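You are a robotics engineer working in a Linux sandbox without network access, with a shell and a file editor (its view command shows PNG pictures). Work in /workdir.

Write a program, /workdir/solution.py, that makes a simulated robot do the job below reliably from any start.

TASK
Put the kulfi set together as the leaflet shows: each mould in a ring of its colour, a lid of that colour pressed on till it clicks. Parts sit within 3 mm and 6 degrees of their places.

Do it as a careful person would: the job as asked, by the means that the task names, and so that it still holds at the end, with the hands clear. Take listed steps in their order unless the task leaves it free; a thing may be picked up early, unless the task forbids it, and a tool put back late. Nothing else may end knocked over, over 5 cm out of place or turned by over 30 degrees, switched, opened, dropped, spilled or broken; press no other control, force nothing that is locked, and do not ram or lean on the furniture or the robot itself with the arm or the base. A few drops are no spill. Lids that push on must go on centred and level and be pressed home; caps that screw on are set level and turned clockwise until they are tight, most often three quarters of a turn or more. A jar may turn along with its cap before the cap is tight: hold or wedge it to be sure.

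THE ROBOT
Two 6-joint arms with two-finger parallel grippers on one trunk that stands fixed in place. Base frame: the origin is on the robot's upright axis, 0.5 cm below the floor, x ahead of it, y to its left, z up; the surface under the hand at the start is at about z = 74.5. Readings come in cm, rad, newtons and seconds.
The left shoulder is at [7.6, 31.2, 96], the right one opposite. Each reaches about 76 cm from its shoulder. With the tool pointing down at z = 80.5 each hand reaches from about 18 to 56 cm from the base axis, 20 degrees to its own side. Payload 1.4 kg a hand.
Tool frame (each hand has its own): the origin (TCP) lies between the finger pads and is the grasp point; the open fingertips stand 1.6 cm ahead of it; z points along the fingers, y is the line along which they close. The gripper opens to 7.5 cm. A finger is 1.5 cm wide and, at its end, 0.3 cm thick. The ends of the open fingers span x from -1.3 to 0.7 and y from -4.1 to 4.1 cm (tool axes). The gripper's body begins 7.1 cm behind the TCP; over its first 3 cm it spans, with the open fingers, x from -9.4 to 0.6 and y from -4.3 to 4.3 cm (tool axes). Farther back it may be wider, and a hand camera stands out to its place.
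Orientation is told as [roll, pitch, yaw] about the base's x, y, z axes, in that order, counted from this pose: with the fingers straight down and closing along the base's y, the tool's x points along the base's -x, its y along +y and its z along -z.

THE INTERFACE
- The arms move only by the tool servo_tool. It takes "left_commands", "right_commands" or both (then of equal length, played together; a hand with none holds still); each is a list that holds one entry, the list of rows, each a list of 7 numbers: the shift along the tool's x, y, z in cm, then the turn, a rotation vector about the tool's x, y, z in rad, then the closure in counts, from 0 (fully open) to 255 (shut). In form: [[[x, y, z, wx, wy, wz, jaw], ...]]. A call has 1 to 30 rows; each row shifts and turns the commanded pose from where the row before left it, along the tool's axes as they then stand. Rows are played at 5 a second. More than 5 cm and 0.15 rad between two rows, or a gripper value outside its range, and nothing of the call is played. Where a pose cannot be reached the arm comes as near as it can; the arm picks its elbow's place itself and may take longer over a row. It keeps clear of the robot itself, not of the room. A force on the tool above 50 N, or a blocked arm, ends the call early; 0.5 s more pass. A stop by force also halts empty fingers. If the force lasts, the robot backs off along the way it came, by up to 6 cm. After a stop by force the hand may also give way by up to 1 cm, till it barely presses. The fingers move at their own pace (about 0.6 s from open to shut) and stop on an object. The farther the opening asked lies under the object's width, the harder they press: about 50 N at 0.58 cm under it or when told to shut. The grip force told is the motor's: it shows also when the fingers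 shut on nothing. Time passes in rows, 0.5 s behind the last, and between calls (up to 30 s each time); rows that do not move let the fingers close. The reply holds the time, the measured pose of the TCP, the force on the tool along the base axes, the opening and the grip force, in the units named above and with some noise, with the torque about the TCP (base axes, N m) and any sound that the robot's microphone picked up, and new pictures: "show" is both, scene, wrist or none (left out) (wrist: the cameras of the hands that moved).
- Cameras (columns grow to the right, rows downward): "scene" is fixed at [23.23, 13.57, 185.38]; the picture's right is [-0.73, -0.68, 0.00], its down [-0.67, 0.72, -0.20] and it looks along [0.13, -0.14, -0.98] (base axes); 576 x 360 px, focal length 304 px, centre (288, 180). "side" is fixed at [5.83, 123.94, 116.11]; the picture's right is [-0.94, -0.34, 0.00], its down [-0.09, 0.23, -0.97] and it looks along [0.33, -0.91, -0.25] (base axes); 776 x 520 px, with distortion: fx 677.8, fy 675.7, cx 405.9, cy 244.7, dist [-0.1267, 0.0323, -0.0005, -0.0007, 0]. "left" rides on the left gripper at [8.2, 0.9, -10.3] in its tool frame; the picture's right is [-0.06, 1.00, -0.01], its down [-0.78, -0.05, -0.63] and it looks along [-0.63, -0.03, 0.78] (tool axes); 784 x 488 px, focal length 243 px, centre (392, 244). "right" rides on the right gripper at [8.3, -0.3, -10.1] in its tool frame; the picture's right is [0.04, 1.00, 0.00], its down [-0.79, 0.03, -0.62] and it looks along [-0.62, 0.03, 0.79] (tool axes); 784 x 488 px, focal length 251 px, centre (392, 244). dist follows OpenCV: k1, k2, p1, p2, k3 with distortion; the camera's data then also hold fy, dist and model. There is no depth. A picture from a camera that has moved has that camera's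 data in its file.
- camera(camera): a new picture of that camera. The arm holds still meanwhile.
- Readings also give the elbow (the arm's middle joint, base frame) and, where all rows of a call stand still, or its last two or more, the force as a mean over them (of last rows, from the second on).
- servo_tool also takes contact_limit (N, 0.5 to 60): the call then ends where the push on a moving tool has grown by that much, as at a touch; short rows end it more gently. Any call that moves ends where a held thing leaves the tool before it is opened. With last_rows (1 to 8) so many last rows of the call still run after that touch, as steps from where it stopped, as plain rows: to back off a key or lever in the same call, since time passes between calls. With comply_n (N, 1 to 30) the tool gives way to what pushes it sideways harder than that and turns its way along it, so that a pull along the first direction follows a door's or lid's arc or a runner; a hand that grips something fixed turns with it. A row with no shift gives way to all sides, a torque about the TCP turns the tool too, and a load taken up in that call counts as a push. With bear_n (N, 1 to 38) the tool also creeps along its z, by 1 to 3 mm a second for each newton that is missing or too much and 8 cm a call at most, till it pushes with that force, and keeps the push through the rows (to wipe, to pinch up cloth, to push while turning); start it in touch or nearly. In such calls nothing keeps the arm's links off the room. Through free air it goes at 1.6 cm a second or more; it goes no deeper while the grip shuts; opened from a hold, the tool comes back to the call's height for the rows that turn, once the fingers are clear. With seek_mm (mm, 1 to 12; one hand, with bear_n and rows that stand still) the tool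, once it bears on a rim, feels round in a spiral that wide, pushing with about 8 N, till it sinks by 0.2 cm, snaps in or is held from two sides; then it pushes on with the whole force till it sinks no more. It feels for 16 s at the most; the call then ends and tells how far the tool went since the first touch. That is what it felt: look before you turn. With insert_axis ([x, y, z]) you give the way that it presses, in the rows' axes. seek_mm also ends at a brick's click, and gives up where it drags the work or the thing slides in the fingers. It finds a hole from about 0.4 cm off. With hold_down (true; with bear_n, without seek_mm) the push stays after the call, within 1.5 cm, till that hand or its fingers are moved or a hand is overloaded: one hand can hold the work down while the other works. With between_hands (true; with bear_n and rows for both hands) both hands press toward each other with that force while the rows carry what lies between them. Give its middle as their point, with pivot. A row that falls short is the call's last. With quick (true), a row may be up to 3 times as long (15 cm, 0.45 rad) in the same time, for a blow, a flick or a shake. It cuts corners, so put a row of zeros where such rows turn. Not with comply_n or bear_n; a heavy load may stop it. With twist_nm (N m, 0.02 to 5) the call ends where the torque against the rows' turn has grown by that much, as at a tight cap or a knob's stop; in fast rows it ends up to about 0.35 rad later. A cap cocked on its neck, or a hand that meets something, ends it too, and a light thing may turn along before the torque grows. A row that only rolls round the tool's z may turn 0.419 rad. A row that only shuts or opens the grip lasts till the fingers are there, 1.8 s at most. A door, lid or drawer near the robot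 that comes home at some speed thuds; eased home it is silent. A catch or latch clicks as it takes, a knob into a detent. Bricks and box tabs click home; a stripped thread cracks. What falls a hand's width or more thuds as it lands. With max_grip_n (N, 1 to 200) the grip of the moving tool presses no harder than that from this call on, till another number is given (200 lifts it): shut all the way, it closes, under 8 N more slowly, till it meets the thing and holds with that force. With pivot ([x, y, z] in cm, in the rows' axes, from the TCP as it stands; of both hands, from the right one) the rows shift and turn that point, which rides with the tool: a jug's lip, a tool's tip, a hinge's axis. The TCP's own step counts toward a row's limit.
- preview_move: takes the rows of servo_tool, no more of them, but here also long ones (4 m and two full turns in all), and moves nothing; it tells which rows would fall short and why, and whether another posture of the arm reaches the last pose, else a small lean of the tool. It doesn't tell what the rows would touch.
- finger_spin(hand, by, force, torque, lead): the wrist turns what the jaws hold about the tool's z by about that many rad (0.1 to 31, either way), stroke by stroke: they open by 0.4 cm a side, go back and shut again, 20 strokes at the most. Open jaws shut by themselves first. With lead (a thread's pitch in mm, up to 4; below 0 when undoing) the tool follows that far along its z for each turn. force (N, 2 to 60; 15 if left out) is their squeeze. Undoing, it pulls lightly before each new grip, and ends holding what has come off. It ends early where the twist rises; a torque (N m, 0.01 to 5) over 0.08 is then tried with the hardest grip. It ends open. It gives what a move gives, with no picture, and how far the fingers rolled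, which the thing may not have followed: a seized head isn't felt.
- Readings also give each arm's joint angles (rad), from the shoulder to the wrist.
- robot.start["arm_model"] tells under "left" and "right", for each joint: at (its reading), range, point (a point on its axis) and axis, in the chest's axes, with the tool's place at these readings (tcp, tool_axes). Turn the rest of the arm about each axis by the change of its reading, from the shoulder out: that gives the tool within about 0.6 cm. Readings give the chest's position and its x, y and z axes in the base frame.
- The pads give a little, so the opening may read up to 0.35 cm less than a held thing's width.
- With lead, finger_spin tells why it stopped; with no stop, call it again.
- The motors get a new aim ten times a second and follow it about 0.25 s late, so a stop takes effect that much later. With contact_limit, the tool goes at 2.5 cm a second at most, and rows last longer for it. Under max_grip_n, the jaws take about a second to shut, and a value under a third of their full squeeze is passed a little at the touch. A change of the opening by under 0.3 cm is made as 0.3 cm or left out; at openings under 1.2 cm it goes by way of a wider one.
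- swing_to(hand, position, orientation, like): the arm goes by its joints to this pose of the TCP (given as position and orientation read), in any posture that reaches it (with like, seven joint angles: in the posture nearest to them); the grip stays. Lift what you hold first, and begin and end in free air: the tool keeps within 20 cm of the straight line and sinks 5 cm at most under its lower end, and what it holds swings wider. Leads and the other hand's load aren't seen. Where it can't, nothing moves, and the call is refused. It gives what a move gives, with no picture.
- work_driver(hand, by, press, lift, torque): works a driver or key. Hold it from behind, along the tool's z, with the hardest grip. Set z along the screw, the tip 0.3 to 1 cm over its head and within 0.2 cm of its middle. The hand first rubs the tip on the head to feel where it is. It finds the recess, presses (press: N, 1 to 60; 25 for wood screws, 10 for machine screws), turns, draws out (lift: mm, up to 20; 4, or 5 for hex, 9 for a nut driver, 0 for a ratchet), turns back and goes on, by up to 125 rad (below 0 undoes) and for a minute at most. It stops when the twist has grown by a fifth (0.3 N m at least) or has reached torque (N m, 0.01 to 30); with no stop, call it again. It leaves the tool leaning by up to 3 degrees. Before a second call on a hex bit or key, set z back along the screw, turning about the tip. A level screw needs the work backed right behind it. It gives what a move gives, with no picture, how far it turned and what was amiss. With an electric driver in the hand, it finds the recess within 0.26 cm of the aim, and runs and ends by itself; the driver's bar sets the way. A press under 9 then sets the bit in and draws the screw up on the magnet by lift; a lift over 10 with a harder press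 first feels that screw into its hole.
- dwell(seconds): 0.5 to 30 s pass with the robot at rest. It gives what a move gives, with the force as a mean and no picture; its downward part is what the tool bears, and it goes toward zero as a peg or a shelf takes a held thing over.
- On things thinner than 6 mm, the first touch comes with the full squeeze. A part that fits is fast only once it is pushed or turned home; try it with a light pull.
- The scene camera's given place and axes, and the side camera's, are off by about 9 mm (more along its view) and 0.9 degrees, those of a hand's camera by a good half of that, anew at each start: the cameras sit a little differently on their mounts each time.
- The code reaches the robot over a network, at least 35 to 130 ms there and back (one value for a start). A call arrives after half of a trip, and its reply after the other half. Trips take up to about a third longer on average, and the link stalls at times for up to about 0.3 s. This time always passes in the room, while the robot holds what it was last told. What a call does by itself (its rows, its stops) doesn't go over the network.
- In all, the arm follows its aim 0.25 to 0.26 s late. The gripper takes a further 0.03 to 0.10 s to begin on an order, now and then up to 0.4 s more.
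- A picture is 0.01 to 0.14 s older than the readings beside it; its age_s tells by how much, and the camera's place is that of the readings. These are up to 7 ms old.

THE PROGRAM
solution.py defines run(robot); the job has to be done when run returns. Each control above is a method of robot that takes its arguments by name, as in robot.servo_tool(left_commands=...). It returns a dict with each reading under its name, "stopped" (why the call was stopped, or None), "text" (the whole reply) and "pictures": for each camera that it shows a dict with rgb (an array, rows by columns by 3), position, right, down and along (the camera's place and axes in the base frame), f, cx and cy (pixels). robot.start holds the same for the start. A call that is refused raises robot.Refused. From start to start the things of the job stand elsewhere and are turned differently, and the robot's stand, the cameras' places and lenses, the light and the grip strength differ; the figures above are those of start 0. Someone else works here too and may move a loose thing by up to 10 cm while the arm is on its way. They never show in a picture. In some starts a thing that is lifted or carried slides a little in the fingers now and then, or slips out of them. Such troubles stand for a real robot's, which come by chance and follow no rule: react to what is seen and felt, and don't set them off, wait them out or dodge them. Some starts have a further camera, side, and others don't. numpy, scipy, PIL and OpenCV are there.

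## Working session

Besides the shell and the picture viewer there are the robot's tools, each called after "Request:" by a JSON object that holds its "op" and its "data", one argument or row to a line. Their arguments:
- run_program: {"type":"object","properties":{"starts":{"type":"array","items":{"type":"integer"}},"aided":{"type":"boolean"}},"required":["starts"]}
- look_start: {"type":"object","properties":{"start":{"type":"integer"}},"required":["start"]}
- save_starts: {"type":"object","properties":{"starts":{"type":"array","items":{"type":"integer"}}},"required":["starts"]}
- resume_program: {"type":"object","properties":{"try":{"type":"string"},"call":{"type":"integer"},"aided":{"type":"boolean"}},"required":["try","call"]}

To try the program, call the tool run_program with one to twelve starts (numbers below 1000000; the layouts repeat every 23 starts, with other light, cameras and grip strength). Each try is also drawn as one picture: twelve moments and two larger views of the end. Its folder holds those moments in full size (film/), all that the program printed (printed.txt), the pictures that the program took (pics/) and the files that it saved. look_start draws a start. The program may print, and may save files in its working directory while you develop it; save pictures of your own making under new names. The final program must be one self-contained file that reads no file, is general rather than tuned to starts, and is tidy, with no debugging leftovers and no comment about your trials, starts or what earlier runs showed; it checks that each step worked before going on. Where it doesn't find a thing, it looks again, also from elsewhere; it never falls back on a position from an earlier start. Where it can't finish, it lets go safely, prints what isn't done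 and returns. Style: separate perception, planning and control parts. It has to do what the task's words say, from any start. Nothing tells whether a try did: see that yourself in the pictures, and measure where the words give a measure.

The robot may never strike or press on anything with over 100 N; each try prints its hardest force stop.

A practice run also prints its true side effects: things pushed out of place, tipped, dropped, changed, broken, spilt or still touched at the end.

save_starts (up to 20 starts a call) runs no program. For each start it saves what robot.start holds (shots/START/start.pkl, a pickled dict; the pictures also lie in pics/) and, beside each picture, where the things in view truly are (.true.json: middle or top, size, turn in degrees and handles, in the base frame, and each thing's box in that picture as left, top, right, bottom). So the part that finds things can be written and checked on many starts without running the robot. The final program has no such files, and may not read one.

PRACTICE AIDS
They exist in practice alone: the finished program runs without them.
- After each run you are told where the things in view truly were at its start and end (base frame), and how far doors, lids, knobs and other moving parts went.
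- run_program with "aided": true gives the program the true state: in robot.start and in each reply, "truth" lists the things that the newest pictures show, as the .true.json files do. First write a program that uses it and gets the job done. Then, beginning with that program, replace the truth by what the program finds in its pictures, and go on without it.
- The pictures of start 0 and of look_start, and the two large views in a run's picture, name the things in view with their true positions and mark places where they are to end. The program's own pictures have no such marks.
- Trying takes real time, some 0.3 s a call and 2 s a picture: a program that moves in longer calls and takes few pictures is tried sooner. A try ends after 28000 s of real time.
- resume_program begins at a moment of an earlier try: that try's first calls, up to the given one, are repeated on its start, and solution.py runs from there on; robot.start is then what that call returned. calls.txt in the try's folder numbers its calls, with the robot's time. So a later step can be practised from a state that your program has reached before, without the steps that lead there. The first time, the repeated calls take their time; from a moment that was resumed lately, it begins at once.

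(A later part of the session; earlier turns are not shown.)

```bash
cd /workdir && cat src/c_see.py
```

```text
# ======================================================================================
# Perception: pictures and edges
# ======================================================================================

def unit(vectors):
    return vectors / np.maximum(np.linalg.norm(vectors, axis=-1, keepdims=True), 1e-9)


def sample(image, pixels):
    """The image's values at any array of (column, row) places; zero outside of it."""
    flat = np.clip(pixels.reshape(-1, 2), -9, 9999).astype(np.float32)
    count = len(flat)
    padded = np.resize(flat, (count // 512 + 1, 512, 2))
    values = cv2.remap(image, padded, None, cv2.INTER_LINEAR)
    return values.reshape(-1, *image.shape[2:])[:count].reshape(*pixels.shape[:-1], *image.shape[2:])


def camera_pose(picture):
    axes = np.column_stack([picture["right"], picture["down"], picture["along"]])
    return pose(Rotation.from_matrix(axes).as_matrix(), picture["position"])


class Shot:
    """A picture, its camera's pose, and how much each pixel looks like each of the set's colours.

    The camera hangs on a carrier node, which is what a fit corrects.
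    """

    def __init__(self, picture, carrier, mount=pose()):
        self.carrier, self.mount = carrier, mount
        self.focal = picture["f"]
        self.centre = np.array([picture["cx"], picture["cy"]]) - 0.5
        rgb = np.asarray(picture["rgb"], np.float32) / 255
        pixels = rgb[::4, ::4].reshape(-1, 3)
        grey = pixels[(pixels.min(1) > 0.72 * pixels.max(1)) & (pixels.max(1) > 0.12)]
        cast = np.median(grey / grey.mean(1, keepdims=True), axis=0) if len(grey) else 1
        self.rgb = rgb / cast
        hue, saturation, value = cv2.split(
            cv2.cvtColor(cv2.GaussianBlur(self.rgb, (0, 0), 0.7), cv2.COLOR_RGB2HSV))
        saturation = saturation * value / (value + 0.02)
        self.likeness = {
            colour: (ramp(-abs((hue - middle + 180) % 360 - 180), -band - 4, -band + 4)
                     * ramp(saturation, least - 0.08, least + 0.08)).astype(np.float32)
            for colour, (middle, band, least) in COLOURS.items()}
        self.clear = np.zeros(hue.shape, np.float32)
        self.clear[3:-3, 3:-3] = 1

    @property
    def frame(self):
        return self.carrier.frame @ self.mount

    def pixels(self, seen):
        return self.centre + self.focal * seen[..., :2] / np.maximum(seen[..., 2:], 1e-3)

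    def project(self, points):
        return self.pixels(apply(inverse(self.frame), points))

    def blot(self, mask, points, margin=1):
        """Set the mask to zero where the points' convex hull shows."""
        seen = apply(inverse(self.frame), points)
        if seen[:, 2].min() > 1:
            hull = cv2.convexHull(np.round(self.pixels(seen)).astype(np.int32))
            cv2.fillConvexPoly(mask, hull, 0)
            if margin:
                cv2.polylines(mask, [hull], True, 0, 2 * margin)

    def hide_gripper(self, width):
        self.clear[3:-3, 3:-3] = 1
        body = np.array(list(itertools.product((-9.4, 1.4), (-6.2, 6.2), (-6.5, -12))))
        fingers = [on_finger(np.vstack([FINGER_EDGE, FINGER_ROOT]), side, width) for side in (-1, 1)]
        for points in (body, *fingers):
            self.blot(self.clear, apply(self.carrier.frame, points), margin=3)


def find_edges(likeness, rgb, pixels, normals, reach):
    """How far along each normal the likeness steps down, and whether it does so at all."""
    steps = np.arange(-reach - 3, reach + 3.01, 0.5)
    lines = sample(likeness, pixels[:, None] + steps[:, None] * normals[:, None])
    kernel = np.float32([[1, 1, 1, 1, 1, 0.5, 0, -0.5, -1, -1, -1, -1, -1]]) / 5.5
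    drops, steps = cv2.filter2D(lines, -1, kernel)[:, 6:-6], steps[6:-6]
    best = np.argmax(drops * (1 - 0.4 * (steps / reach) ** 2), axis=1)
    offsets, found = steps[best], drops[np.arange(len(best)), best] > 0.5
    fine = np.arange(-2.5, 2.51, 0.25)
    for _ in range(2):
        lines = sample(rgb, pixels[:, None] + (offsets[:, None] + fine)[..., None] * normals[:, None])
        contrast = lines[:, :3].mean(1) - lines[:, -3:].mean(1)
        slope = np.maximum(np.einsum("nkc,nc->nk", -np.diff(lines, axis=1), contrast), 0) ** 2
        offsets = offsets + slope @ (fine[1:] - 0.125) / (slope.sum(1) + 1e-12)
    return offsets, found


@dataclass
class Outline:
    """Points along the part of a piece's outline that should show as an edge."""
    body: Body
    points: np.ndarray
    pixels: np.ndarray
    normals: np.ndarray


COMPASS = lathe([(1, 0)], 24)[:, :2]


def trace(points, seen, pixels, spacing=3.0):
    """Evenly spaced points and outward normals round the points' convex hull in a picture."""
    first = cv2.convexHull(pixels.astype(np.float32), returnPoints=False)[:, 0]
    second = np.roll(first, -1)
    sides = pixels[second] - pixels[first]
    lengths = np.linalg.norm(sides, axis=1) + 1e-9
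    starts = np.r_[0, np.cumsum(lengths)]
    stops = np.linspace(0, starts[-1], int(np.clip(starts[-1] / spacing, 16, 160)), endpoint=False)
    side = np.searchsorted(starts, stops, "right") - 1
    a, b, share = first[side], second[side], (stops - starts[side]) / lengths[side]
    share = share * seen[a, 2] / (share * seen[a, 2] + (1 - share) * seen[b, 2])
    return points[a] + share[:, None] * (points[b] - points[a]), unit(sides[side, ::-1] * [1, -1])


def outlines(world, shot):
    """The edges that the shot should show: not hidden, and not against the body's own colour."""
    camera = shot.frame
    to_camera = inverse(camera)
    pieces = []
    for body in world.bodies:
        frame = body.frame
        distance = 0 if body.parent is shot.carrier else np.linalg.norm((frame - camera)[:2, 3])
        for profile in world.profiles(body):
            points = apply(frame, lathe(profile))
            seen = apply(to_camera, points)
            if seen[:, 2].min() > 2:
                pixels = shot.pixels(seen)
                pieces.append((body, distance, (pixels @ COMPASS.T).max(0), points, seen, pixels))
    beside_stand = shot.clear.copy()
    shot.blot(beside_stand, world.stand_corners())
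    stand_distance = np.linalg.norm((world.stand.place - camera[:3, 3])[:2])
    result = []
    for body, distance, extent, *projected in pieces:
        points, normals = trace(*projected)
        pixels = shot.pixels(apply(to_camera, points))
        behind_stand = body.parent is world.table and distance > stand_distance
        shows = sample(beside_stand if behind_stand else shot.clear, pixels) > 0.99
        covers = [e for b, d, e, *_ in pieces
                  if e is not extent and (b.colour == body.colour or d < distance)]
        if covers and shows.any():
            shows &= ((pixels @ COMPASS.T)[:, None] > np.array(covers) + 2).any(2).all(1)
        if shows.any():
            result.append(Outline(body, points[shows], pixels[shows], normals[shows]))
    return result


def measure(shot, outline, reach):
    return find_edges(shot.likeness[outline.body.colour], shot.rgb,
                      outline.pixels, outline.normals, reach)


def evidence(world, shots):
    """For each body and the stand: how many of its edge points are met, and how many should be."""
    counts = {node: np.zeros(2) for node in (*world.bodies, world.stand)}
    for shot in shots:
        for outline in outlines(world, shot):
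            offsets, found = measure(shot, outline, 3)
            tally = [np.sum(found & (abs(offsets) < 1.5)), len(found)]
            counts[outline.body] += tally
            if world.stand in outline.body.lineage():
                counts[world.stand] += tally
    return counts


def confirmed(count):
    return count[1] >= 10 and count[0] > 0.55 * count[1]


def refuted(count):
    return count[1] >= 20 and count[0] < 0.3 * count[1]


# ======================================================================================
# Perception: fitting the world to pictures
# ======================================================================================

def best_twist(score, doubts, rounds=4, tries=400):
    """Random search for the twist that scores best; the score takes turn matrices and shifts."""
    random, best = np.random.default_rng(0), np.zeros(6)
    for shrink in 0.5 ** np.arange(rounds):
        twists = best + shrink * np.asarray(doubts) * random.normal(size=(tries, 6))
        twists[0] = best
        scores = score(Rotation.from_rotvec(twists[:, 3:]).as_matrix(), twists[:, None, :3])
        best = twists[np.argmax(scores)]
    return best


def align(world, shot, doubts, rounds=3):
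    """Roughly move a shot's carrier so that the bodies' outlines fall on their colours."""
    camera, to_carrier = shot.frame, inverse(shot.carrier.frame)
    probes = {}
    for outline in outlines(world, shot):
        if outline.body.parent is not shot.carrier:
            outward = 0.4 * outline.normals[::3] @ camera[:3, :2].T
            pair = np.stack([outline.points[::3] - outward, outline.points[::3] + outward], axis=1)
            probes.setdefault(outline.body.colour, []).append(apply(to_carrier, pair.reshape(-1, 3)))

    def score(turns, shifts):
        total = np.zeros(len(turns))
        for colour, points in probes.items():
            seen = apply(inverse(shot.mount), (np.concatenate(points) - shifts) @ turns)
            values = sample(shot.likeness[colour], shot.pixels(seen))
            total += (values[:, ::2] * (1.3 - values[:, 1::2])).sum(1)
        return total

    twist = best_twist(score, doubts, rounds)
    shot.carrier.slack += np.linalg.lstsq(shot.carrier.basis, twist, rcond=None)[0]


def adjust(world, shots, nodes, reaches, scale_doubt=0.0):
    """Move the given nodes, and perhaps the set's size, till the outlines lie on the edges."""
    slacks = list({id(node.slack): node.slack for node in nodes}.values())
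    ends = np.cumsum([len(slack) for slack in slacks])
    columns = {id(slack): np.arange(end - len(slack), end) for slack, end in zip(slacks, ends)}
    size = ends[-1] + 1
    for reach in reaches:
        noise = max(0.6, reach / 3)
        normal = np.eye(size)
        pull = -np.concatenate([*slacks, [(world.scale - 1) / scale_doubt if scale_doubt else 0]])
        for shot in shots:
            camera = shot.frame
            for outline in outlines(world, shot):
                offsets, found = measure(shot, outline, reach)
                seen = apply(inverse(camera), outline.points)
                depthward = -(outline.normals * seen[:, :2]).sum(1) / seen[:, 2]
                gradient = (np.column_stack([outline.normals, depthward])
                            * shot.focal / seen[:, 2:]) @ camera[:3, :3].T
                lineage = outline.body.lineage()
                growth = (outline.points - world.root(outline.body).place) * scale_doubt / world.scale
                blocks, where = [(gradient * growth).sum(1, keepdims=True)], [[size - 1]]
                for node in set(lineage) ^ set(shot.carrier.lineage()):
                    if id(node.slack) in columns:
                        frame = node.frame
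                        push = gradient @ frame[:3, :3] * (1 if node in lineage else -1)
                        lever = apply(inverse(frame), outline.points)
                        blocks.append(np.hstack([push, np.cross(lever, push)]) @ node.basis)
                        where.append(columns[id(node.slack)])
                jacobian, where = np.hstack(blocks), np.concatenate(where)
                weights = found / (noise + offsets ** 2 / (4 * noise)) ** 2
                normal[np.ix_(where, where)] += jacobian.T @ (jacobian * weights[:, None])
                pull[where] += jacobian.T @ (weights * offsets)
        step = np.linalg.solve(normal, pull)
        for slack in slacks:
            slack += step[columns[id(slack)]]
        world.resize(world.scale + step[-1] * scale_doubt)


def find_mount(shots, width):
    """The hand camera's true pose in the tool's axes, from where the fingers show in its pictures."""
    shade = np.mean([np.log(shot.rgb.mean(2) + 0.03) for shot in shots], axis=0)
    soft, brightness = cv2.GaussianBlur(shade, (0, 0), 2), np.dstack([np.exp(shade)] * 3)
    lens, told = shots[0], shots[0].mount
    along = np.concatenate([i + np.arange(1, n) / n for i, n in enumerate((15, 5, 3, 9, 11))])
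    points, ahead = (
        np.concatenate([on_finger(np.column_stack(
            [np.interp(along + side * lead, np.arange(6), c) for c in FINGER_EDGE.T]), side, width)
            for side in (-1, 1)]) for lead in (0, 0.02))

    def view(mount):
        pixels = lens.pixels(apply(inverse(mount), points))
        return pixels, unit((lens.pixels(apply(inverse(mount), ahead)) - pixels)[:, ::-1] * [1, -1])

    def contrast(_, shifts):
        pixels, outward = lens.pixels(apply(inverse(told), points - shifts)), 3 * view(told)[1]
        return (sample(soft, pixels + outward) - sample(soft, pixels - outward)).mean(1)

    doubts = np.array([0.5] * 3 + [0.5 * DEG] * 3)
    twist = best_twist(contrast, [0.6] * 3 + [0] * 3, tries=1500)
    for reach in (5, 3, 2, 2, 2):
        pixels, normals = view(nudged(told, twist))
        offsets, found = find_edges(-2 * shade, brightness, pixels, normals, reach)
        jacobian = np.column_stack([((view(nudged(told, twist + step))[0] - pixels) * normals).sum(1)
                                    for step in 1e-4 * np.eye(6)]) / 1e-4
        weights = found / (0.4 + offsets ** 2 / reach ** 2) ** 2
        twist = twist + np.linalg.solve(
            jacobian.T @ (jacobian * weights[:, None]) + np.diag(doubts ** -2),
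            jacobian.T @ (weights * offsets) - twist * doubts ** -2)
    return nudged(told, twist)


# ======================================================================================
# Perception: finding things
# ======================================================================================

SEARCH_STEP = 0.5
SEARCH_GRID = grid_over(WORK_AREA, SEARCH_STEP)
PROBE_COMPASS = lathe([(1, 0)], 12)[:, :2]


def blot_bodies(world, shot, mask, margin):
    for body in world.bodies:
        for profile in world.profiles(body):
            shot.blot(mask, apply(body.frame, lathe(profile, 16)), margin)


def shape_scores(shots, masks, colour, profile, origins, axes):
    """How well a coloured body of revolution explains the shots at each of many poses, up to 1."""
    radii, heights = profile.T
    axes = np.broadcast_to(axes, origins.shape)[:, None]
    total, count = np.zeros(len(origins)), np.full(len(origins), 2.0)
    for shot, mask in zip(shots, masks):
        camera = shot.frame
        rays = origins + axes[:, 0] * heights.mean() - camera[:3, 3]
        across = unit(np.cross(rays, axes[:, 0] + 1e-3))
        outward = PROBE_COMPASS @ np.stack([across, unit(np.cross(rays, across))], axis=1)
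        axial = (outward * axes).sum(2, keepdims=True)
        radial = outward - axial * axes
        rim = np.argmax(axial * heights + np.linalg.norm(radial, axis=2, keepdims=True) * radii, axis=2)
        edge = origins[:, None] + heights[rim, None] * axes + radii[rim, None] * unit(radial)
        pixel_size = np.linalg.norm(rays, axis=1, keepdims=True) / shot.focal
        margin = np.maximum(0.42, 1.5 * pixel_size)[:, None]
        inside, outside = shot.project(edge - margin * outward), shot.project(edge + margin * outward)
        weights = sample(mask, inside) * sample(mask, outside) * abs(unit(rays)[:, 2:])
        likeness = shot.likeness[colour]
        total += (weights * (sample(likeness, inside) - sample(likeness, outside))).sum(1)
        count += weights.sum(1)
    return total / count


def score_map(world, shots, masks, colour, profile, rest=pose()):
    """The shape's score in each cell of the table, lying as rest says."""
    cells = np.dstack([SEARCH_GRID, np.full(SEARCH_GRID.shape[:2], world.level)])
    middles = cells + apply(rest, UP * profile[:, 1].mean())
    votes, voters = 0, 0
    for shot in shots:
        pixels = shot.project(middles)
        nearby = cv2.dilate(shot.likeness[colour], np.ones((15, 15), np.uint8))
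        votes, voters = votes + sample(nearby, pixels), voters + sample(shot.clear, pixels)
    likely = votes > 0.4 * voters + 0.1
    scores = np.zeros(likely.shape, np.float32)
    if likely.any():
        scores[likely] = shape_scores(shots, masks, colour, profile,
                                      cells[likely] + rest[:3, 3], rest[:3, 2])
    return scores


def find_stand(world, shots):
    """Search the table for the pattern of rings, with whatever is known to sit in them."""
    masks, rings = [shot.clear for shot in shots], world.of("ring")

    def ring_map(colour, ring=None):
        stack = [(r, z + (b.place - ring.place)[2]) for b in world.bodies if ring in b.lineage()
                 for r, z in world.profiles(b)[0]] or PROFILES["ring"][0]
        scores = score_map(world, shots, masks, colour, np.array(stack))
        return cv2.GaussianBlur(np.maximum(scores, 0), (0, 0), 0.7)

    if rings:
        layouts, scales = [[(r.colour, ring_map(r.colour, r)) for r in rings]], [world.scale]
    else:
        maps = [(colour, ring_map(colour)) for colour in COLOURS]
        layouts = [[column for column in order for _ in range(PARTS_PER_COLOUR)]
                   for order in itertools.permutations(maps)]
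        scales = [0.93, 1.0, 1.07]
    near_rings = ndimage.maximum_filter(np.max([m for _, m in layouts[0]], axis=0), 17) > 0.2
    cells = np.argwhere(near_rings)
    if not len(cells):
        return False
    best = (0,)
    yaws = bearing(world.stand.frame[:, 0]) if rings else -90 * DEG
    for layout, scale, yaw in itertools.product(layouts, scales, yaws + np.arange(-90, 90, 4) * DEG):
        offsets = np.array(RING_PLACES) @ turn(UP * yaw)[:2, :2].T * scale / SEARCH_STEP
        scores = np.mean([sample(scores, (cells + offset)[:, ::-1])
                          for (_, scores), offset in zip(layout, offsets)], axis=0)
        if scores.max() > best[0]:
            best = (scores.max(), layout, scale, yaw, SEARCH_GRID[tuple(cells[scores.argmax()])])
    if best[0] < 0.25:
        return False
    _, layout, world.scale, yaw, place = best
    world.stand.hang(world.table, pose(turn(UP * yaw), [*place, world.level]))
    if not rings:
        world.bodies += [Body("ring", colour, pose(position=[*spot * world.scale, 0]), world.stand)
                         for (colour, _), spot in zip(layout, RING_PLACES)]
    return True


def resting_poses(world, kind, toppled):
    """The ways in which a part can lie on the table."""
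    if not toppled:
        return [pose()]
    headings = [turn(UP * angle * DEG) for angle in range(0, 360, 15)]
    if kind == "mould":
        (foot, _), _, (wide, shoulder), _ = PROFILES["mould"][0]
        leans = [np.pi / 2 - np.arctan2(wide - foot, shoulder)]
    else:
        leans = [np.pi - np.arctan2(LID_HEIGHT - LID_SKIRT, LID_RADIUS - KNOB_RADIUS)]
    turns = [turn([0, np.pi, 0])] + [h @ turn([0, lean, 0]) for h in headings for lean in leans]
    points = np.concatenate([lathe(profile) for profile in PROFILES[kind]]) * world.scale
    return [pose(rotation, -UP * (points @ rotation[2]).min()) for rotation in turns]


def find_parts(world, shots, toppled=False):
    """Add the missing parts that the shots show, on the table or in their seats, clearest first."""
    def unexplained():
        masks = [shot.clear.copy() for shot in shots]
        for shot, mask in zip(shots, masks):
            blot_bodies(world, shot, mask, margin=0)
        return masks

    def score(body):
        frame = body.frame
        return shape_scores(shots, masks, body.colour, world.profiles(body)[0],
                            frame[None, :3, 3], frame[:3, 2])[0]

    def has_room(body):
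        inside = abs(apply(inverse(world.stand.frame), body.place)[:2]) < STAND_HALF * world.scale
        return not inside.all() and all(np.linalg.norm((b.place - body.place)[:2]) > 3
                                        for b in world.loose())

    masks, candidates = unexplained(), []
    for kind, colour in world.missing():
        profile = np.array(PROFILES[kind][0]) * world.scale
        for rest in resting_poses(world, kind, toppled):
            scores = score_map(world, shots, masks, colour, profile, rest)
            peaks = (scores > 0.3) & (scores == ndimage.maximum_filter(scores, 7))
            candidates += [Body(kind, colour, shifted(rest, [*cell, 0]), world.table)
                           for cell in SEARCH_GRID[peaks]]
    found = []
    while True:
        wanted = world.missing()
        candidates = [c for c in candidates if (c.kind, c.colour) in wanted and has_room(c)]
        scores = [score(candidate) for candidate in candidates]
        if not candidates or max(scores) < 0.42:
            return found
        found.append(candidates[int(np.argmax(scores))])
        world.bodies.append(found[-1])
        masks = unexplained()


def calibrate(world, overhead, sidelong):
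    """Find the set, and with it its size, the table's height and the errors of arms and cameras."""
    if not find_stand(world, [overhead]):
        return False
    shots = [overhead, *sidelong]
    nodes = [overhead.carrier.loosen([0.6, 0.6, 1.2] + [0.6 * DEG] * 3),
             world.table.loosen([0, 0, 1, 0, 0, 0]), world.stand.loosen([3, 3, 0, 0, 0, 0.3])]
    adjust(world, [overhead], nodes, (3, 2, 2), scale_doubt=0.05)
    for shot in sidelong:
        nodes += shot.carrier.loosen([0.08] * 3 + [0.25 * DEG] * 3).lineage()
        align(world, shot, [0.7] * 3 + [3 * DEG] * 3, rounds=5)
    adjust(world, shots, nodes, (6, 5, 4, 3, 2), scale_doubt=0.05)
    nodes += [part.loosen([2, 2, 0, 0, 0, 0]) for part in find_parts(world, shots)]
    adjust(world, shots, nodes, (5, 4, 3, 2, 2), scale_doubt=0.05)
    for node in (world.table, world.stand, *world.bodies):
        node.settle()
    return True


CAMERA_DOUBTS = [0.3] * 3 + [0.7 * DEG] * 3


def refresh(world, overhead, sidelong, toppled):
    """Find again what has been moved or lost. Tells whether everything is accounted for."""
    shots = [overhead, *sidelong]

    def fit():
        things = [world.stand.loosen([1, 1, 0, 0, 0, 0.1])]
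        things += [part.loosen_on_table(1.0) for part in world.loose()]
        adjust(world, shots, things + [shot.carrier.loosen(CAMERA_DOUBTS) for shot in sidelong],
               (6, 5, 4, 3, 2, 2))
        for node in things:
            node.settle()
        return evidence(world, shots)

    counts = fit()
    if not confirmed(counts[world.stand]):
        find_stand(world, shots)
        counts = fit()
    for part in world.loose():
        if counts[part][1] >= 10 and not confirmed(counts[part]):
            world.forget(part)
    find_parts(world, shots)
    if toppled and world.missing():
        find_parts(world, shots, toppled=True)
    return confirmed(fit()[world.stand]) and not world.missing()


def held_pose(tool, part):
    """Where a part lies once the pads have centred it, with its y along the tool's."""
    local = inverse(tool) @ part
    axis = unit(local[:3, 2] * [1, 0, 1])
    return tool @ pose(np.column_stack([np.cross([0, 1, 0], axis), [0, 1, 0], axis]),
                       local[:3, 3] * [1, 0, 1])


def track(world, shot, target):
    """Correct the hand's pose, the target's and that of the held part by one picture from the hand."""
    load = world.load_of(shot.carrier)
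    for spread in (0.3, 1.0):
        nodes = [shot.carrier.loosen(CAMERA_DOUBTS), world.stand.loosen([0.3, 0.3, 0, 0, 0, DEG])]
        for body in world.bodies:
            if body is load:
                nodes.append(body.loosen_in_hand())
            elif body.seated:
                nodes.append(body.loosen([0.03, 0.03, 0.05, 0.6 * DEG, 0.6 * DEG, 0]))
            elif body.parent is world.table:
                nodes.append(body.loosen_on_table(0.4 if body is target else 0.2))
        align(world, shot, [spread] * 3 + [0.7 * DEG] * 3)
        adjust(world, [shot], nodes, (round(24 * spread), 7, 5, 4, 3, 2, 2))
        counts = evidence(world, [shot])
        if all(confirmed(counts[world.root(body)]) for body in (target, load) if body):
            break
    for body in (target, load):
        if body and confirmed(counts[world.root(body)]):
            world.root(body).settle()
    return counts


class Clutter:
    """The room taken by other things: what the cameras could not see the bare table through."""

    AREA = np.array([[0.0, -80.0], [100.0, 80.0]])
    LAYER, LOW, TALLEST = 2, 10, 28
    TRUNK = (17.5, 47.0, 90.0)

    def __init__(self, world, overhead, sidelong):
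        cells = grid_over(self.AREA, 1.0)
        layers = np.arange(self.LAYER, self.TALLEST + 1, self.LAYER)
        points = np.stack([np.dstack([cells, np.full(cells.shape[:2], world.level + height)])
                           for height in layers], axis=2)
        free, seen = [], []
        for shot in (overhead, *sidelong):
            unknown = np.ones_like(shot.clear)
            blot_bodies(world, shot, unknown, margin=5)
            shot.blot(unknown, world.stand_corners(), margin=6)
            bare, pixels = self.bare_table(world, shot, unknown), shot.project(points)
            telling = shot.clear if shot is overhead else shot.clear * unknown
            free.append(sample(bare * telling, pixels))
            seen.append(sample(telling, pixels))
        empty = (sum(free) > 0.55 * sum(seen)) | (free[0] > 0.5) & (sum(free) > 0.3 * sum(seen))
        rooted = self.LAYER * (np.cumsum(empty, axis=2) < 2).sum(2) * (empty[..., :3].sum(2) < 2)
        low = (layers * (~empty & (free[0] < 0.5)))[..., layers <= self.LOW].max(2)
        self.heights = np.maximum(rooted, low).astype(float)
        from_stand = abs(apply(inverse(world.stand.frame), points[:, :, 0])[..., :2])
        self.heights[(from_stand < STAND_HALF * world.scale + 2).all(2)] = 0
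        for body in world.loose():
            self.heights[np.linalg.norm(cells - body.place[:2], axis=2) < 4] = 0
        self.heights = ndimage.grey_opening(self.heights, size=3)
        front, side, top = self.TRUNK
        self.heights[(cells[..., 0] < front + 5) & (abs(cells[..., 1]) < side - 8)] = 0
        self.heights[(cells[..., 0] < front) & (abs(cells[..., 1]) < side)] = top - world.level
        taken = np.arange(45) < self.heights[..., None]
        self.distance = ndimage.distance_transform_edt(~taken) - ndimage.distance_transform_edt(taken)
        self.origin = np.array([*self.AREA[0], world.level])

    @staticmethod
    def bare_table(world, shot, unknown):
        """The pixels that show smooth stretches of the table top, plain or with a pale stain."""
        soft = cv2.GaussianBlur(shot.rgb, (0, 0), 1.0)
        shade = np.log(soft + 0.02)
        front = grid_over(np.array([[26.0, -45.0], [70.0, 50.0]]), 1.5).reshape(-1, 2)
        pixels = shot.project(np.column_stack([front, np.full(len(front), world.level)]))
        shades = sample(shade, pixels)[sample(shot.clear * unknown, pixels) > 0.99]
        shades = shades[np.ptp(shades, axis=1) < 0.25]
        if len(shades) < 50:
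            return np.zeros_like(shot.clear)
        shades = shades[shades.mean(1) < np.percentile(shades.mean(1), 25) + 0.4]
        shade -= np.median(shades, axis=0)
        grey = shade.mean(2)
        smooth = abs(grey - cv2.GaussianBlur(grey, (0, 0), 2)) < 0.04
        plain = (np.ptp(shade, axis=2) < 0.14) & (abs(grey) < 0.36)
        hue, saturation, _ = cv2.split(cv2.cvtColor(soft, cv2.COLOR_RGB2HSV))
        stained = (abs(hue - 44) < 12) & (saturation < 0.52) & (grey > 0.1) & (saturation > 0.3 * grey)
        bare = (plain & (smooth | ndimage.binary_dilation(stained, iterations=5))) | stained
        labels, _ = ndimage.label(ndimage.binary_opening(bare | (unknown == 0), iterations=3))
        return ((labels > 0) & (np.bincount(labels.ravel()) > 1500)[labels]).astype(np.float32)

    def clearance(self, points):
        return ndimage.map_coordinates(self.distance, np.moveaxis(points - self.origin, -1, 0),
                                       order=1, mode="nearest")
```

```bash
cd /workdir && cat lib.py tools.py ed.py; ls runs/013_start8 runs/013_start8/film; grep -v ' mv ' runs/013_start8/trace.txt | cut -c1-200 | sed -n '1,400p' | grep -n -E 'PLAN|SETBACK|press|!!|WORLD' | head -70
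```

```text
import glob,os,sys
os.environ['OMP_NUM_THREADS']='1';os.environ['OPENBLAS_NUM_THREADS']='1'
for f in sorted(glob.glob('/workdir/src/*.py')): exec(compile(open(f).read(),f,'exec'))
from tools import *
np.set_printoptions(precision=2,suppress=True,linewidth=200)
def tool(r,h): return pose(Rotation.from_euler('xyz',r[h+'_orientation']).as_matrix()@FINGERS_DOWN,r[h+'_position'])
def draw(world,shot,k=2,flip=False):
    im=cv2.resize((shot.rgb*(0.6+0.4*shot.clear[...,None])*255).clip(0,255).astype(np.uint8),None,fx=k,fy=k)
    for o in outlines(world,shot):
        d,ok=measure(shot,o,3)
        for p,g in zip(o.pixels,ok&(abs(d)<1.5)): cv2.circle(im,tuple(((p+.5)*k*16-8).astype(int).tolist()),18,(0,255,255) if g else (255,0,0),-1,cv2.LINE_AA,4)
    return im[::-1,::-1] if flip else im
import pickle,json,glob,numpy as np,cv2
from PIL import Image
def start(n): return pickle.load(open(f'/workdir/shots/{n}/start.pkl','rb'))
def truth(n):
    out=[]
    for f in sorted(glob.glob(f'/workdir/shots/{n}/pics/*.true.json'),key=lambda f:'scene' not in f):
        for t in json.load(open(f))['things']:
            if not any(o['name']==t['name'] and o['centre']==t['centre'] for o in out): out.append(t)
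    return out
def tile(ims,cols,name):
    h=max(i.shape[0] for i in ims);w=max(i.shape[1] for i in ims)
    rows=(len(ims)+cols-1)//cols
    o=np.zeros((rows*h,cols*w,3),np.uint8)
    for k,i in enumerate(ims):
        o[k//cols*h:k//cols*h+i.shape[0],k%cols*w:k%cols*w+i.shape[1]]=i
    Image.fromarray(o).save('/workdir/v/'+name+'.png')
def log(run):
    return pickle.load(open(glob.glob(f'/workdir/runs/{run:03d}_*/log.pkl')[0],'rb'))
def log(run,st='*'):
    return pickle.load(open(sorted(glob.glob(f'/workdir/runs/{run:03d}_start{st}/log.pkl'))[0],'rb'))
def plot(series,w=520,h=300,title='',line=True):
    im=np.full((h,w,3),255,np.uint8);A=np.concatenate([np.c_[x,y] for x,y in series]);lo,hi=A.min(0),A.max(0)
    f=lambda P:(((P-lo)/(hi-lo+1e-9))*[w-20,-(h-30)]+[10,h-10]).astype(np.int32)
    z=f(np.zeros(2));cv2.line(im,(0,int(z[1])),(w,int(z[1])),(200,200,200));cv2.line(im,(int(z[0]),0),(int(z[0]),h),(200,200,200))
    for (x,y),c in zip(series,[(220,0,0),(0,0,220),(0,150,0),(200,120,0),(120,0,160),(0,0,0)]):
        P=f(np.c_[x,y])
        if line:cv2.polylines(im,[P],False,c,1,cv2.LINE_AA)
        for p in P:cv2.circle(im,tuple(map(int,p)),2,c,-1)
    cv2.putText(im,title+' x%.3g..%.3g y%.3g..%.3g'%(lo[0],hi[0],lo[1],hi[1]),(5,14),0,.45,(0,0,0));im[0]=0;im[:,0]=0
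    return im
def sub(f,a,b,n=1):
    p='/workdir/src/'+f if not f.startswith('/') else f;s=open(p).read();assert s.count(a)>=1,('missing',a[:60]);assert n!=1 or s.count(a)==1,('many',a[:60]);open(p,'w').write(s.replace(a,b))
def between(f,a,b,new):
    p='/workdir/src/'+f if not f.startswith('/') else f;s=open(p).read();i=s.index(a);j=s.index(b,i+1) if b else len(s);open(p,'w').write(s[:i]+new+s[j:])
runs/013_start8:
calls.txt
end.json
film
film.png
pics
printed.txt
snaps.pkl
solution.py
trace.txt

runs/013_start8/film:
00_0s.png
01_46s.png
02_100s.png
03_149s.png
04_240s.png
05_339s.png
06_521s.png
07_696s.png
08_704s.png
09_709s.png
10_813s.png
11_866s.png
1:  24 WORLD True 2.1s s 0.9396 z 73.69 stand [51.29  6.29] -53.9 yl[38.1 31.5] pm[ 59.6 -15.4] gm[57.9 25.7] pm[55.1 34.3] gm[44.9 26.7] pl[46.9 33.5] yl[ 44.4 -11.4] pl[ 42.5 -24.2] ym[ 38.2 -13.6] gl
2:  24 PLAN 0.7s pink mould [55.09 34.27] left t20 h5 c0.0 -> left t20 h-20 c0.0 None
12:  70 PLAN 0.6s pink mould [ 59.48 -15.37] right t26 h27 c0.1 -> right t26 h46 c0.1 None
22: 118 PLAN 1.0s yellow mould [ 38.18 -13.63] left t26 h-54 c0.1 -> left t26 h-37 c0.1 None
32: 168 PLAN 0.9s yellow mould [ 56.39 -21.91] right t26 h9 c0.1 -> right t26 h79 c0.5 None
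42: 216 PLAN 1.3s green mould [57.91 25.47] left t32 h-5 c0.3 -> left t32 h-40 c1.6 None
52: 266 PLAN 0.9s green mould [44.89 26.71] left t26 h-5 c0.1 -> left t26 h-22 c0.6 None
62: 309 PLAN 1.2s pink lid [46.86 33.52] left t20 h5 c0.0 -> left t20 h-21 c0.0 None
71: 354   !! None snap
72: 355     press 36 True
74: 358 PLAN 0.8s pink lid [ 42.55 -24.  ] right t26 h21 c0.2 -> right t26 h46 c0.1 None
83: 405   !! None snap
84: 406     press 36 True
86: 409 PLAN 1.3s yellow lid [ 44.44 -11.4 ] left t26 h-47 c0.2 -> left t26 h-25 c0.1 None
95: 456 SETBACK the yellow lid did not go down into its place
96: 460 WORLD True 0.3s s 0.9396 z 73.69 stand [51.26  6.3 ] -53.9 yl[38.1 31.5] gl[67.  41.5] gl[ 65.3 -30.5] []
101: 485   !! None snap
102: 486     press 36 True
104: 489 PLAN 0.8s yellow lid [38.06 31.49] left t14 h28 c0.3 -> left t14 h-31 c0.1 None
113: 561   !! stopped in row 2 (left hand): the arm was blocked; the commanded pose is now the measured one None
114: 561 SETBACK the left arm stopped: stopped in row 2 (left hand): the arm was blocked; the commanded pose is now the measured one
115: 565 WORLD True 0.3s s 0.9396 z 73.69 stand [51.3   6.33] -54.1 gl[67.  41.4] gl[ 65.3 -30.5] []
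116: 565 SETBACK the left hand can't reach its goal
117: 568 WORLD True 0.2s s 0.9396 z 73.69 stand [51.3   6.33] -54.1 gl[67.  41.4] gl[ 65.3 -30.5] []
118: 568 SETBACK the left hand can't reach its goal
119: 571 WORLD True 0.3s s 0.9396 z 73.69 stand [51.3   6.33] -54.1 gl[67.  41.4] gl[ 65.3 -30.5] []
120: 571 SETBACK the left hand can't reach its goal
121: 574 WORLD True 0.3s s 0.9396 z 73.69 stand [51.3   6.33] -54.1 gl[67.  41.4] gl[ 65.3 -30.5] []
122: 574 SETBACK the left hand can't reach its goal
123: 577 WORLD True 0.3s s 0.9396 z 73.69 stand [51.3   6.33] -54.1 gl[67.  41.4] gl[ 65.3 -30.5] []
124: 577 SETBACK the left hand can't reach its goal
125: 580 WORLD True 0.3s s 0.9396 z 73.69 stand [51.3   6.33] -54.1 gl[67.  41.4] gl[ 65.3 -30.5] []
126: 580 SETBACK the left hand can't reach its goal
127: 583 WORLD True 0.3s s 0.9396 z 73.69 stand [51.3   6.33] -54.1 gl[67.  41.4] gl[ 65.3 -30.5] []
133: 608 SETBACK the yellow lid is not where it was
134: 612 WORLD False 0.3s s 0.9396 z 73.69 stand [51.29  6.28] -54.0 gl[67.  41.4] gl[ 65.3 -30.5] [('lid', 'yellow')]
135: 621 WORLD False 2.4s s 0.9396 z 73.69 stand [51.3  6.3] -54.1 gl[67.  41.3] gl[ 65.3 -30.5] [('lid', 'yellow')]
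136: 631 WORLD False 3.4s s 0.9396 z 73.69 stand [51.31  6.27] -54.0 gl[67.  41.3] gl[ 65.3 -30.3] [('lid', 'yellow')]
137: 631 PLAN 1.1s green lid [66.96 41.27] left t37 h10 c0.7 -> left t37 h-16 c0.7 None
142: 678 SETBACK the fingers missed the green lid
143: 682 WORLD True 0.3s s 0.9396 z 73.69 stand [51.29  6.28] -54.0 gl[66.1 41.5] gl[ 65.3 -30.5] yl[85.3  4. ] []
144: 682 PLAN 1.0s green lid [66.13 41.46] left t37 h11 c0.7 -> left t37 h-16 c0.7 None
149: 711 SETBACK the fingers did not get round the green lid
150: 713   !! stopped in row 10 (left hand): the held thing left the tool; the commanded pose is now the measured one thud
151: 713 SETBACK the left arm stopped: stopped in row 10 (left hand): the held thing left the tool; the commanded pose is now the measured one
```

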